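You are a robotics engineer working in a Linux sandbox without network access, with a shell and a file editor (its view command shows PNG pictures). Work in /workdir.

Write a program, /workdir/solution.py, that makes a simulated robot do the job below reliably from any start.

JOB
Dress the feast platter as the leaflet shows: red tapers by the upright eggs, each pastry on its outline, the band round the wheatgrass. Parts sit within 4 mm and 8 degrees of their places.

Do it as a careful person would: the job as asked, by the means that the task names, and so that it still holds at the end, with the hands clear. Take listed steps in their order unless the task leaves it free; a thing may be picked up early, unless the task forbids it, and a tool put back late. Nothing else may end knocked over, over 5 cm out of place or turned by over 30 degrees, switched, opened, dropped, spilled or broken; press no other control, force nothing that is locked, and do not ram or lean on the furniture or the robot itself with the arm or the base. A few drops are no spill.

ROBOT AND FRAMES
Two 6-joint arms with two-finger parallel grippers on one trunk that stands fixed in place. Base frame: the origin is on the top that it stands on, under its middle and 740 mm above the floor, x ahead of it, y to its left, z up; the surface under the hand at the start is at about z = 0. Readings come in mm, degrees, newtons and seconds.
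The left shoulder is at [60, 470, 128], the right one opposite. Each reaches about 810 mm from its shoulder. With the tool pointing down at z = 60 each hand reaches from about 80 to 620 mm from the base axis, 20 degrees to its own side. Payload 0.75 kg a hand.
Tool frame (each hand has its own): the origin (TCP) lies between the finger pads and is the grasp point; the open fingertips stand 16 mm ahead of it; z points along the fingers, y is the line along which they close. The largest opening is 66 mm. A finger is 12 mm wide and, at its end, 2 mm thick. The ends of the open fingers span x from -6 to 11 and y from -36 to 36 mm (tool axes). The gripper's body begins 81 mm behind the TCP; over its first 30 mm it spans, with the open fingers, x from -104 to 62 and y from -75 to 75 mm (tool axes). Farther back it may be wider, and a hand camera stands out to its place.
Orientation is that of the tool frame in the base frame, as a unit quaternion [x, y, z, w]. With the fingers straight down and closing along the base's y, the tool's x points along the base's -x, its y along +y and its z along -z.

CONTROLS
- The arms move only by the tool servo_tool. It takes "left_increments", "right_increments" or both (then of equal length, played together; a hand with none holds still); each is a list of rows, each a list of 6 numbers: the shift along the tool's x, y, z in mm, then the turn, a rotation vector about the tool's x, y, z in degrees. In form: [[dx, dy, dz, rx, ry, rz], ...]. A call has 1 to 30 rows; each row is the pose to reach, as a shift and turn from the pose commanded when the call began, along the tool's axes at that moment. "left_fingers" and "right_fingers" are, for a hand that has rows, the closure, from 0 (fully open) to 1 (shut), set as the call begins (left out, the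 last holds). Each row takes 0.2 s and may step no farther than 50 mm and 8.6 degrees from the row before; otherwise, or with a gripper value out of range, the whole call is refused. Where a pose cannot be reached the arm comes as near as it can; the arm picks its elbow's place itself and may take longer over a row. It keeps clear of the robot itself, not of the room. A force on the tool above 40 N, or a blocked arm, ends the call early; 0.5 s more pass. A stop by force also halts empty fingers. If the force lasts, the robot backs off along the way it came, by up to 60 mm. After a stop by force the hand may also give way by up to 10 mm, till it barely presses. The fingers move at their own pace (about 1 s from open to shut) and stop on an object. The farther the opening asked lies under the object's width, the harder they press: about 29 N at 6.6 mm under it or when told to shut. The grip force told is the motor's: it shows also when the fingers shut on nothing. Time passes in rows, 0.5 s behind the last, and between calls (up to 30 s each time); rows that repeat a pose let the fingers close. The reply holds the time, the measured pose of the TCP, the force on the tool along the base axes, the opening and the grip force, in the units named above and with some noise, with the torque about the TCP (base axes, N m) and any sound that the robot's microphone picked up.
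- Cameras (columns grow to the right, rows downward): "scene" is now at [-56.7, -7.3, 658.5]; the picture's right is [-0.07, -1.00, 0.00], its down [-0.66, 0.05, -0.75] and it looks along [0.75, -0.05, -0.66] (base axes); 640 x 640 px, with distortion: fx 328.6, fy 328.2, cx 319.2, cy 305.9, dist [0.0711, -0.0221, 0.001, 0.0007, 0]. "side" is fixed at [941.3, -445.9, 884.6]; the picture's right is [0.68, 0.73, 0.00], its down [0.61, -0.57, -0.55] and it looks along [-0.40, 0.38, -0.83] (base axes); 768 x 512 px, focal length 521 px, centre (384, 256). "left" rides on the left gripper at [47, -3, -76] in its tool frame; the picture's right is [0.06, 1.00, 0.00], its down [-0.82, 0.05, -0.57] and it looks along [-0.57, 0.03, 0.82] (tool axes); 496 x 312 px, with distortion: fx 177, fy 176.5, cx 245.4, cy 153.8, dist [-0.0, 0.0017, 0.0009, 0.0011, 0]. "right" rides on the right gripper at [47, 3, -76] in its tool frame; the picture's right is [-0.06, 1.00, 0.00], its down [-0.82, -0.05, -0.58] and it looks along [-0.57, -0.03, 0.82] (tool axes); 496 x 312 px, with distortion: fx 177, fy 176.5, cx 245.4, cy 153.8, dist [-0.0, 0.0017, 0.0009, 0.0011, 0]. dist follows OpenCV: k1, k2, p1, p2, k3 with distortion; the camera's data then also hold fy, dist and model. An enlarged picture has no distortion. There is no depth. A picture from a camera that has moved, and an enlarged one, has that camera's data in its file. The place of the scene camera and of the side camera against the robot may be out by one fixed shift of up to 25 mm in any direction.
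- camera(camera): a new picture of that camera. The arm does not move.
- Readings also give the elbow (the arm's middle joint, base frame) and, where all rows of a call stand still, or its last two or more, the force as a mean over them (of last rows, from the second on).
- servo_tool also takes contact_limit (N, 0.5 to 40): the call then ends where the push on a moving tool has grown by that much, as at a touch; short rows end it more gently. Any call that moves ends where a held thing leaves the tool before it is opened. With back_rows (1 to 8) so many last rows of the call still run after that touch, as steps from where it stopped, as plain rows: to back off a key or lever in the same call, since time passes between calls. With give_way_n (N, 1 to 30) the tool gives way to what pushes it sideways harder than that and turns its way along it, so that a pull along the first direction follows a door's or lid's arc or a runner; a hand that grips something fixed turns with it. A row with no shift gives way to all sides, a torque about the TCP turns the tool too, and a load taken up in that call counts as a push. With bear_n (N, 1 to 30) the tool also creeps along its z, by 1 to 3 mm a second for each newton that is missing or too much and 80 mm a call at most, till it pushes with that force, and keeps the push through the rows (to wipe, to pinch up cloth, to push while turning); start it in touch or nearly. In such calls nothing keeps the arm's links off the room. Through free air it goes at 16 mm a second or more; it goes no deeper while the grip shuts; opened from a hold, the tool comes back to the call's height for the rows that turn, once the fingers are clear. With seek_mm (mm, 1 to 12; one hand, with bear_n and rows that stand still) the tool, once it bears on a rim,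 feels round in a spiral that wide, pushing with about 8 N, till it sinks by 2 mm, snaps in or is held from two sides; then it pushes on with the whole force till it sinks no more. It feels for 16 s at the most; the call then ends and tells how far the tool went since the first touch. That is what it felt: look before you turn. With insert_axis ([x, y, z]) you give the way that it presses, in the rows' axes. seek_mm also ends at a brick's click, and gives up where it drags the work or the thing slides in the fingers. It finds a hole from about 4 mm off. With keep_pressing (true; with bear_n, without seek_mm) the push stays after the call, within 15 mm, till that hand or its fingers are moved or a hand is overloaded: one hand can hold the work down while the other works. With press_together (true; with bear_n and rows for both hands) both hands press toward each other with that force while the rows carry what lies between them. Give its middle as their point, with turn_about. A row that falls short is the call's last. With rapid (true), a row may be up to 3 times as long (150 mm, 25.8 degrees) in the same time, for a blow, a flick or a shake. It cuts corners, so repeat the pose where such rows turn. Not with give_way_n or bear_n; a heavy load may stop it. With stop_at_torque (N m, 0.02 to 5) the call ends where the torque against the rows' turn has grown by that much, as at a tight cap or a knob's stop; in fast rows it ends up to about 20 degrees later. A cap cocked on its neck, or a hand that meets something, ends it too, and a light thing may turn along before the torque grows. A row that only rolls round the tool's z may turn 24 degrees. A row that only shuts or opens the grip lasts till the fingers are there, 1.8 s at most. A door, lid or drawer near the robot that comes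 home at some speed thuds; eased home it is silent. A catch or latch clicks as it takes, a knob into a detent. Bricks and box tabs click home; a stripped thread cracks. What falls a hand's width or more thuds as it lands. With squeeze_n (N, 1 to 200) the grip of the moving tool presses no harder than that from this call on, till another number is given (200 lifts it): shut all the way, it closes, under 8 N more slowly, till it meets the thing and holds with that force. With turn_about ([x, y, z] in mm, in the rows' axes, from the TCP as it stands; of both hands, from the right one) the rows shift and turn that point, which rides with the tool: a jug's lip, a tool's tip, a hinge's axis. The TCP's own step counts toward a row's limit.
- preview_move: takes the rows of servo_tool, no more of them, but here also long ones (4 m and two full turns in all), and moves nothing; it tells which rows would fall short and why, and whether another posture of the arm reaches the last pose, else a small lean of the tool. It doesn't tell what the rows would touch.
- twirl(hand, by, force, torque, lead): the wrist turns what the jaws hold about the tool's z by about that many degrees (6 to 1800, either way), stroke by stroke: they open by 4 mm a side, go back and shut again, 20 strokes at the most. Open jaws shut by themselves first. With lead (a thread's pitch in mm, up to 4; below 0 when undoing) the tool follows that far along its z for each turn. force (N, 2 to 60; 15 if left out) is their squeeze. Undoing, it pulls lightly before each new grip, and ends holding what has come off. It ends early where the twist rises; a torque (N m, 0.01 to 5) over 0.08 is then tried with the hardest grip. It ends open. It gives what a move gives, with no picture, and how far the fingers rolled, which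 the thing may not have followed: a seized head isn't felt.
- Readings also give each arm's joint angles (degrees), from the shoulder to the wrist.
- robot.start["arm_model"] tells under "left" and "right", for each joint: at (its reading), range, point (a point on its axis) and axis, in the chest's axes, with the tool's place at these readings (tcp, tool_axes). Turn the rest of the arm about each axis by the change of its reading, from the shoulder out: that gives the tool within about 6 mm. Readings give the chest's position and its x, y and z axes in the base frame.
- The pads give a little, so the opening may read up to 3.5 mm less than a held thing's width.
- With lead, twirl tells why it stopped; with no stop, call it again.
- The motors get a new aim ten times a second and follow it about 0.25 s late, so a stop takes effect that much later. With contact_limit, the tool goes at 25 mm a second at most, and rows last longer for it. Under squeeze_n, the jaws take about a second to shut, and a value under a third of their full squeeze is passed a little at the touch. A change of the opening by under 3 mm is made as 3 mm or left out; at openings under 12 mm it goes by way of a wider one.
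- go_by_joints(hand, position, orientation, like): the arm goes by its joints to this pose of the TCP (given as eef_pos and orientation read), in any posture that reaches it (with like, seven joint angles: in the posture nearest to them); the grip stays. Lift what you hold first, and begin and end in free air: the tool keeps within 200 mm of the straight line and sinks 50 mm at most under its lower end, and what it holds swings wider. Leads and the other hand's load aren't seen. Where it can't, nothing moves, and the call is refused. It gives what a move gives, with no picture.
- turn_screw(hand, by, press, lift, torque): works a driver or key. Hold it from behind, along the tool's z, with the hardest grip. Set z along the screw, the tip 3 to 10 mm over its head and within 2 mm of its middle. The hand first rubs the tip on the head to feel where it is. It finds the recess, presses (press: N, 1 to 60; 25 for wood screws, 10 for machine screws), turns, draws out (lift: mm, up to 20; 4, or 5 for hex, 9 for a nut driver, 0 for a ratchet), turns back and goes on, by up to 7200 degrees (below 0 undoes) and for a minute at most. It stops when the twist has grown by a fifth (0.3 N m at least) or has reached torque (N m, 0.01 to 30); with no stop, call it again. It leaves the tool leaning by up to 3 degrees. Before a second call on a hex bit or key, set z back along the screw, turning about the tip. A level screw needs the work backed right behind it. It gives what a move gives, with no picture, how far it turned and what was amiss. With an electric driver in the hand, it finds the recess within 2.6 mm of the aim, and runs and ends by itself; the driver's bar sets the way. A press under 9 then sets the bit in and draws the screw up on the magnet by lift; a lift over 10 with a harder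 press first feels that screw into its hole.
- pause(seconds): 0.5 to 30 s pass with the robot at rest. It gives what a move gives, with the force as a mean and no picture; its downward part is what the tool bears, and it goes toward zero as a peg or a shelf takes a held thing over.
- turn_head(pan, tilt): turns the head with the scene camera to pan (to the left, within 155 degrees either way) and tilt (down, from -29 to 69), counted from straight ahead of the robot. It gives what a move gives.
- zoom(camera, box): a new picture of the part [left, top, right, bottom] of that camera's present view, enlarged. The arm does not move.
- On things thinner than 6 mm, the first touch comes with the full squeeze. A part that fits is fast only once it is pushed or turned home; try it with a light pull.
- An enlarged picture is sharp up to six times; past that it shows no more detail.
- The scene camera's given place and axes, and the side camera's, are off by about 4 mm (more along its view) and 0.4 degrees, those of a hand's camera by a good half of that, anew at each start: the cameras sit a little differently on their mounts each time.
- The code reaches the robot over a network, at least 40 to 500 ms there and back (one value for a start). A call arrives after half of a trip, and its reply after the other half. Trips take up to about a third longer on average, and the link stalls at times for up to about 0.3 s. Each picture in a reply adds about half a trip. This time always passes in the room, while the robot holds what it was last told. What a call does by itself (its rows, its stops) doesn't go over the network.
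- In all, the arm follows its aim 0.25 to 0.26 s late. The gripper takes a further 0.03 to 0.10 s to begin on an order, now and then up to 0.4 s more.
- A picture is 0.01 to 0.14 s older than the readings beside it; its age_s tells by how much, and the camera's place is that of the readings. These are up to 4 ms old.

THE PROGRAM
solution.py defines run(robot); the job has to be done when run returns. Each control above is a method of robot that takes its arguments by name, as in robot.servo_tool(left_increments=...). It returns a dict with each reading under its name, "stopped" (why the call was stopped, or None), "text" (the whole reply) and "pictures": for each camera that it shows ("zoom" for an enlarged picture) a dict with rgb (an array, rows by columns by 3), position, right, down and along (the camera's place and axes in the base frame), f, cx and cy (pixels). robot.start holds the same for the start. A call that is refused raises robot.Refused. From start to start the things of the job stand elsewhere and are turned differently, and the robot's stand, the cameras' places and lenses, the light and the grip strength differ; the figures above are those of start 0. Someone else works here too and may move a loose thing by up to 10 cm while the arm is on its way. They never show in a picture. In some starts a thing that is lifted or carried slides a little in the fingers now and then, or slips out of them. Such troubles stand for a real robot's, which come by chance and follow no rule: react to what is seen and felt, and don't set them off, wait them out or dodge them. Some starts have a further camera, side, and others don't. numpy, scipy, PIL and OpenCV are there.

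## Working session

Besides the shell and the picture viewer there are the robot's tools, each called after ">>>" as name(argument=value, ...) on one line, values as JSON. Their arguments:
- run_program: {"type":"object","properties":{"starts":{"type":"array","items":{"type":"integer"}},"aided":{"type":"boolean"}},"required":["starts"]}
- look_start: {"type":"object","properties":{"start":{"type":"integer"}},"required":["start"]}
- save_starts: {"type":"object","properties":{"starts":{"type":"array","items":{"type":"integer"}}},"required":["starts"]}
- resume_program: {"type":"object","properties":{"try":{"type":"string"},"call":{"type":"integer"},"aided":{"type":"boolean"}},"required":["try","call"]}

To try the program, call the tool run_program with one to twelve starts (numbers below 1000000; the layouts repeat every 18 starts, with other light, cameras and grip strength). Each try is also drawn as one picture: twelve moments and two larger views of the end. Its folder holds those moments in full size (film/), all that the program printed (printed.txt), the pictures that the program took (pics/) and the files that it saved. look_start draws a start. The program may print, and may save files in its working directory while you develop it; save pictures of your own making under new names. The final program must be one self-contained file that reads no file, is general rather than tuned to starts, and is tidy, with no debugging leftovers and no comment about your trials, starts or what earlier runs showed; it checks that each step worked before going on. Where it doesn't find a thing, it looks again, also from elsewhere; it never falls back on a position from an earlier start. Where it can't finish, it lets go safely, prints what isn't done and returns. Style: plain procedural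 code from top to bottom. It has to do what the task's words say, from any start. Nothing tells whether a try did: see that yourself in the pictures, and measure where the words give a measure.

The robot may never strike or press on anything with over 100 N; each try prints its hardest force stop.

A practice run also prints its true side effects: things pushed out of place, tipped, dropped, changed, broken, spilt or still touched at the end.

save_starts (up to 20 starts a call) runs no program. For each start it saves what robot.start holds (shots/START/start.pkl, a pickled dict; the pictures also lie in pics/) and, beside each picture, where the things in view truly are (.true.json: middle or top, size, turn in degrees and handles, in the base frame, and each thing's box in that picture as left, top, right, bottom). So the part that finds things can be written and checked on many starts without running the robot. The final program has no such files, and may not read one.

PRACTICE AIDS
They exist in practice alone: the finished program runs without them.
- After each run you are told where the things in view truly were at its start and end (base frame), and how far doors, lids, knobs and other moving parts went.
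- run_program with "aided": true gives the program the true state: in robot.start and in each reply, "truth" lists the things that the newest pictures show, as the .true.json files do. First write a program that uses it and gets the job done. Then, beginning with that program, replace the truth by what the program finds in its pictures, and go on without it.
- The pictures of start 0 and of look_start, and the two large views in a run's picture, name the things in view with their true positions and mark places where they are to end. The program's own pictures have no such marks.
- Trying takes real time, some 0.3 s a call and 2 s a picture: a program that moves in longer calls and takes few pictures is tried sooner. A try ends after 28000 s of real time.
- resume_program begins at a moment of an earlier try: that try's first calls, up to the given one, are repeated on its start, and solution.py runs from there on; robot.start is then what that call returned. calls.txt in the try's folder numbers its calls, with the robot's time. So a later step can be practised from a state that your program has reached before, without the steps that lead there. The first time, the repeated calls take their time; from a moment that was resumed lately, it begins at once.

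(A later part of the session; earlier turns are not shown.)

View /tmp/e1.png

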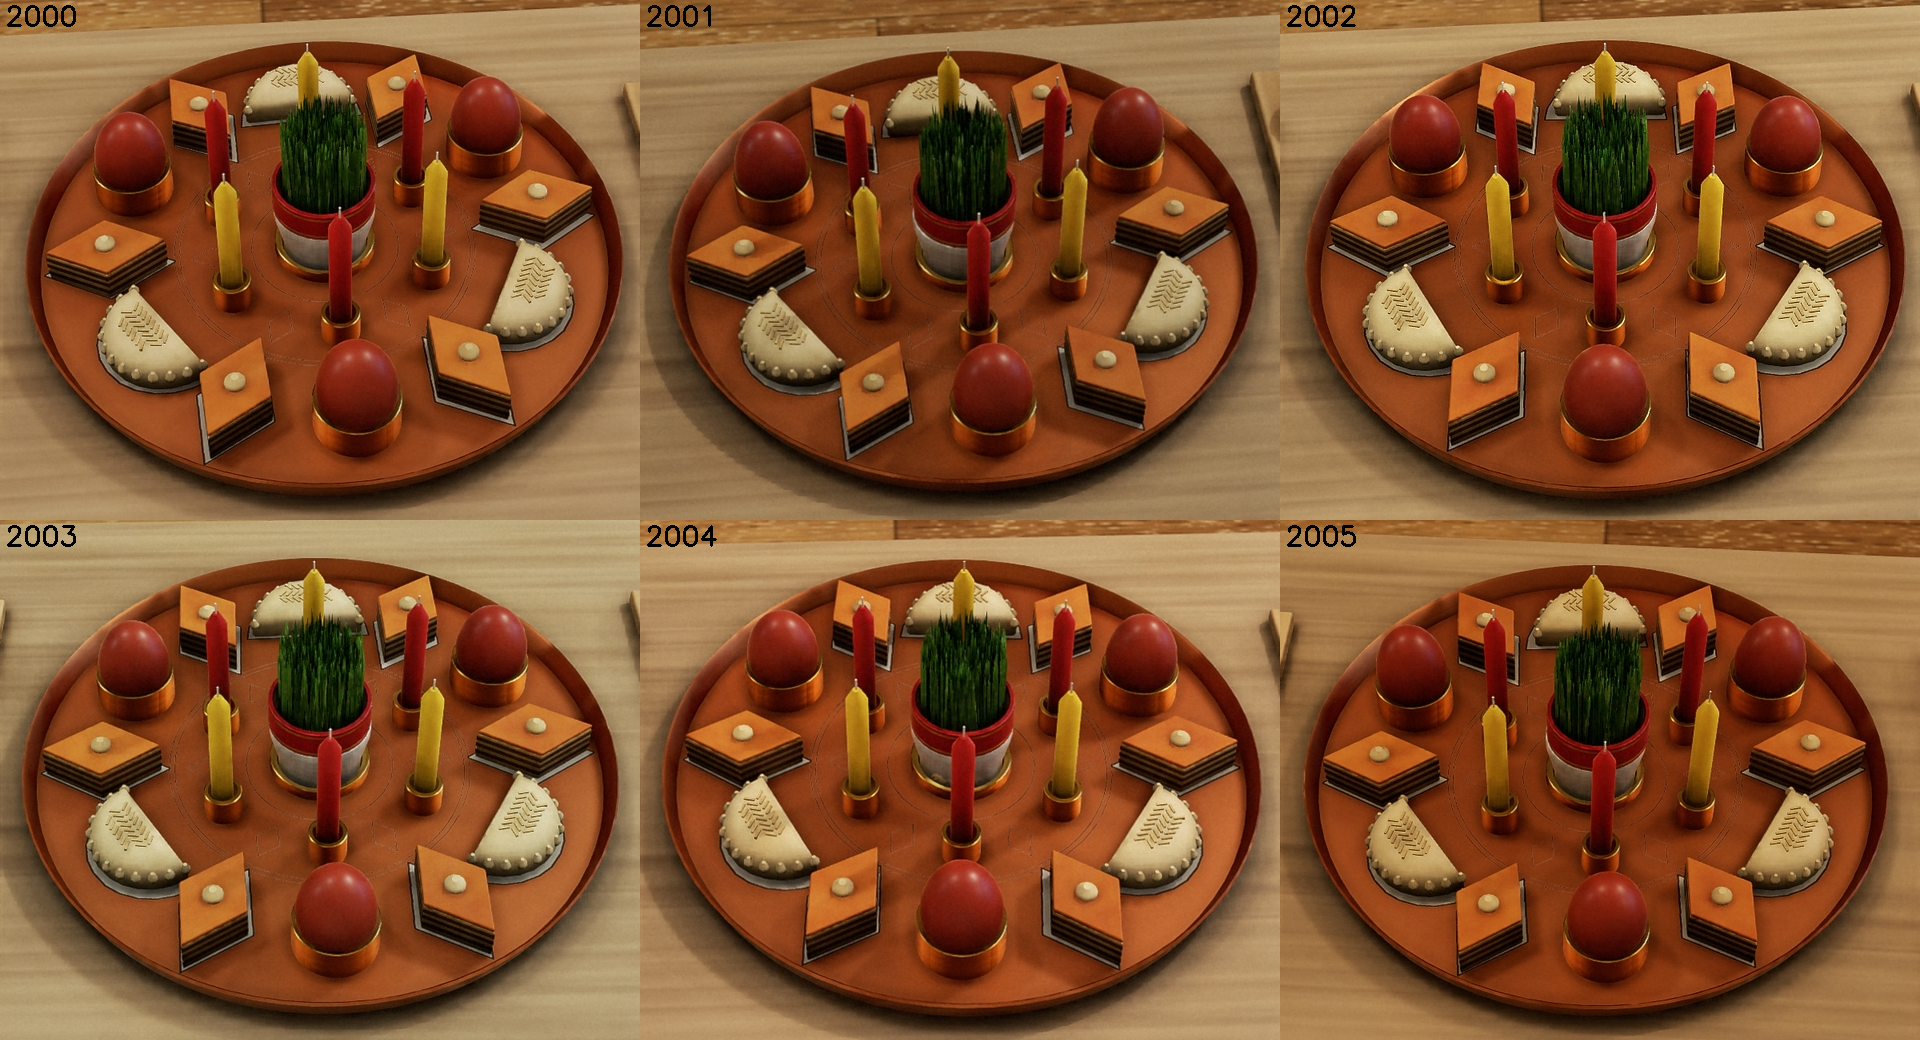

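View /tmp/e2.png

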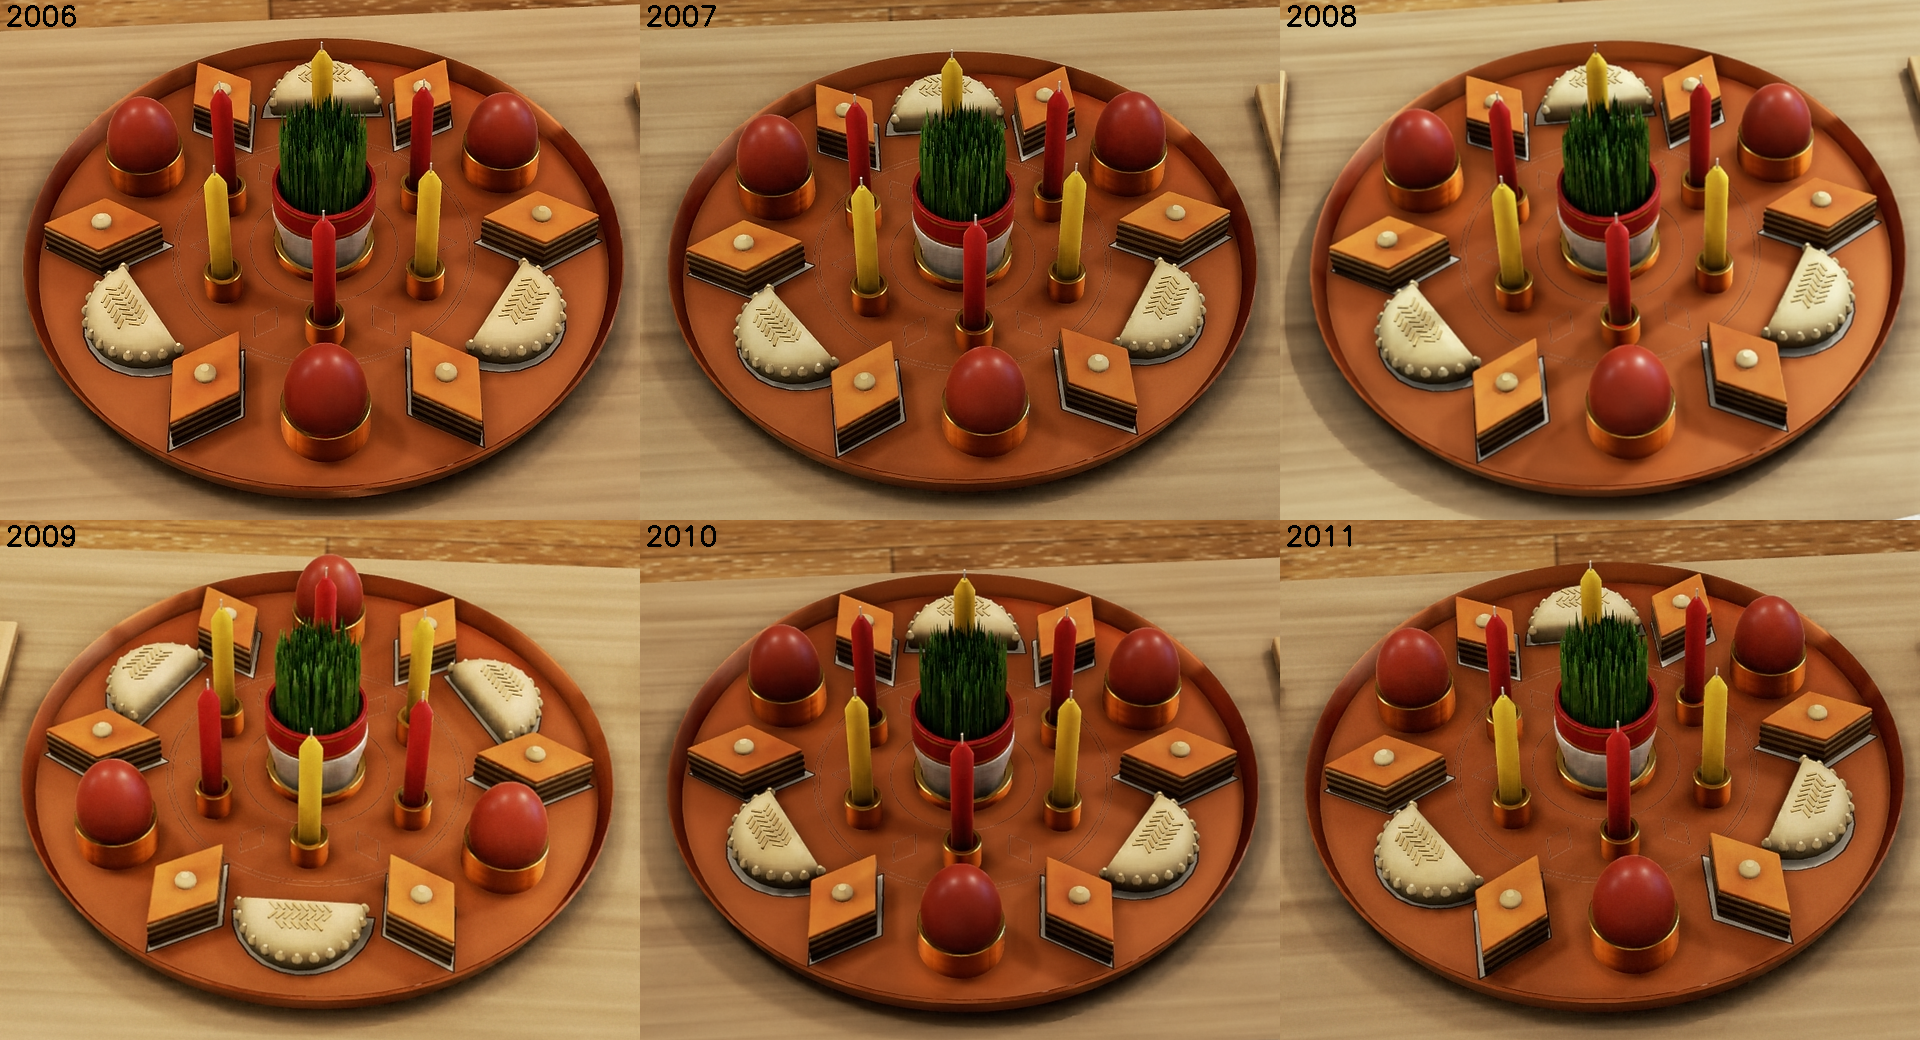

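```bash
cd /workdir && md5sum solution.py && wc -l solution.py && ls
```

```text
f0d68a4ef121054620c14881dcc7a83e  solution.py
2466 solution.py
__pycache__
build.sh
dev
log.txt
mont.py
pics
runs
shots
solution.py
solution_037.py
src
src_016
src_017
src_018
src_019
src_021b
src_022
src_023
src_025
src_026
src_033
src_034
src_035
src_036
src_037
start0
```

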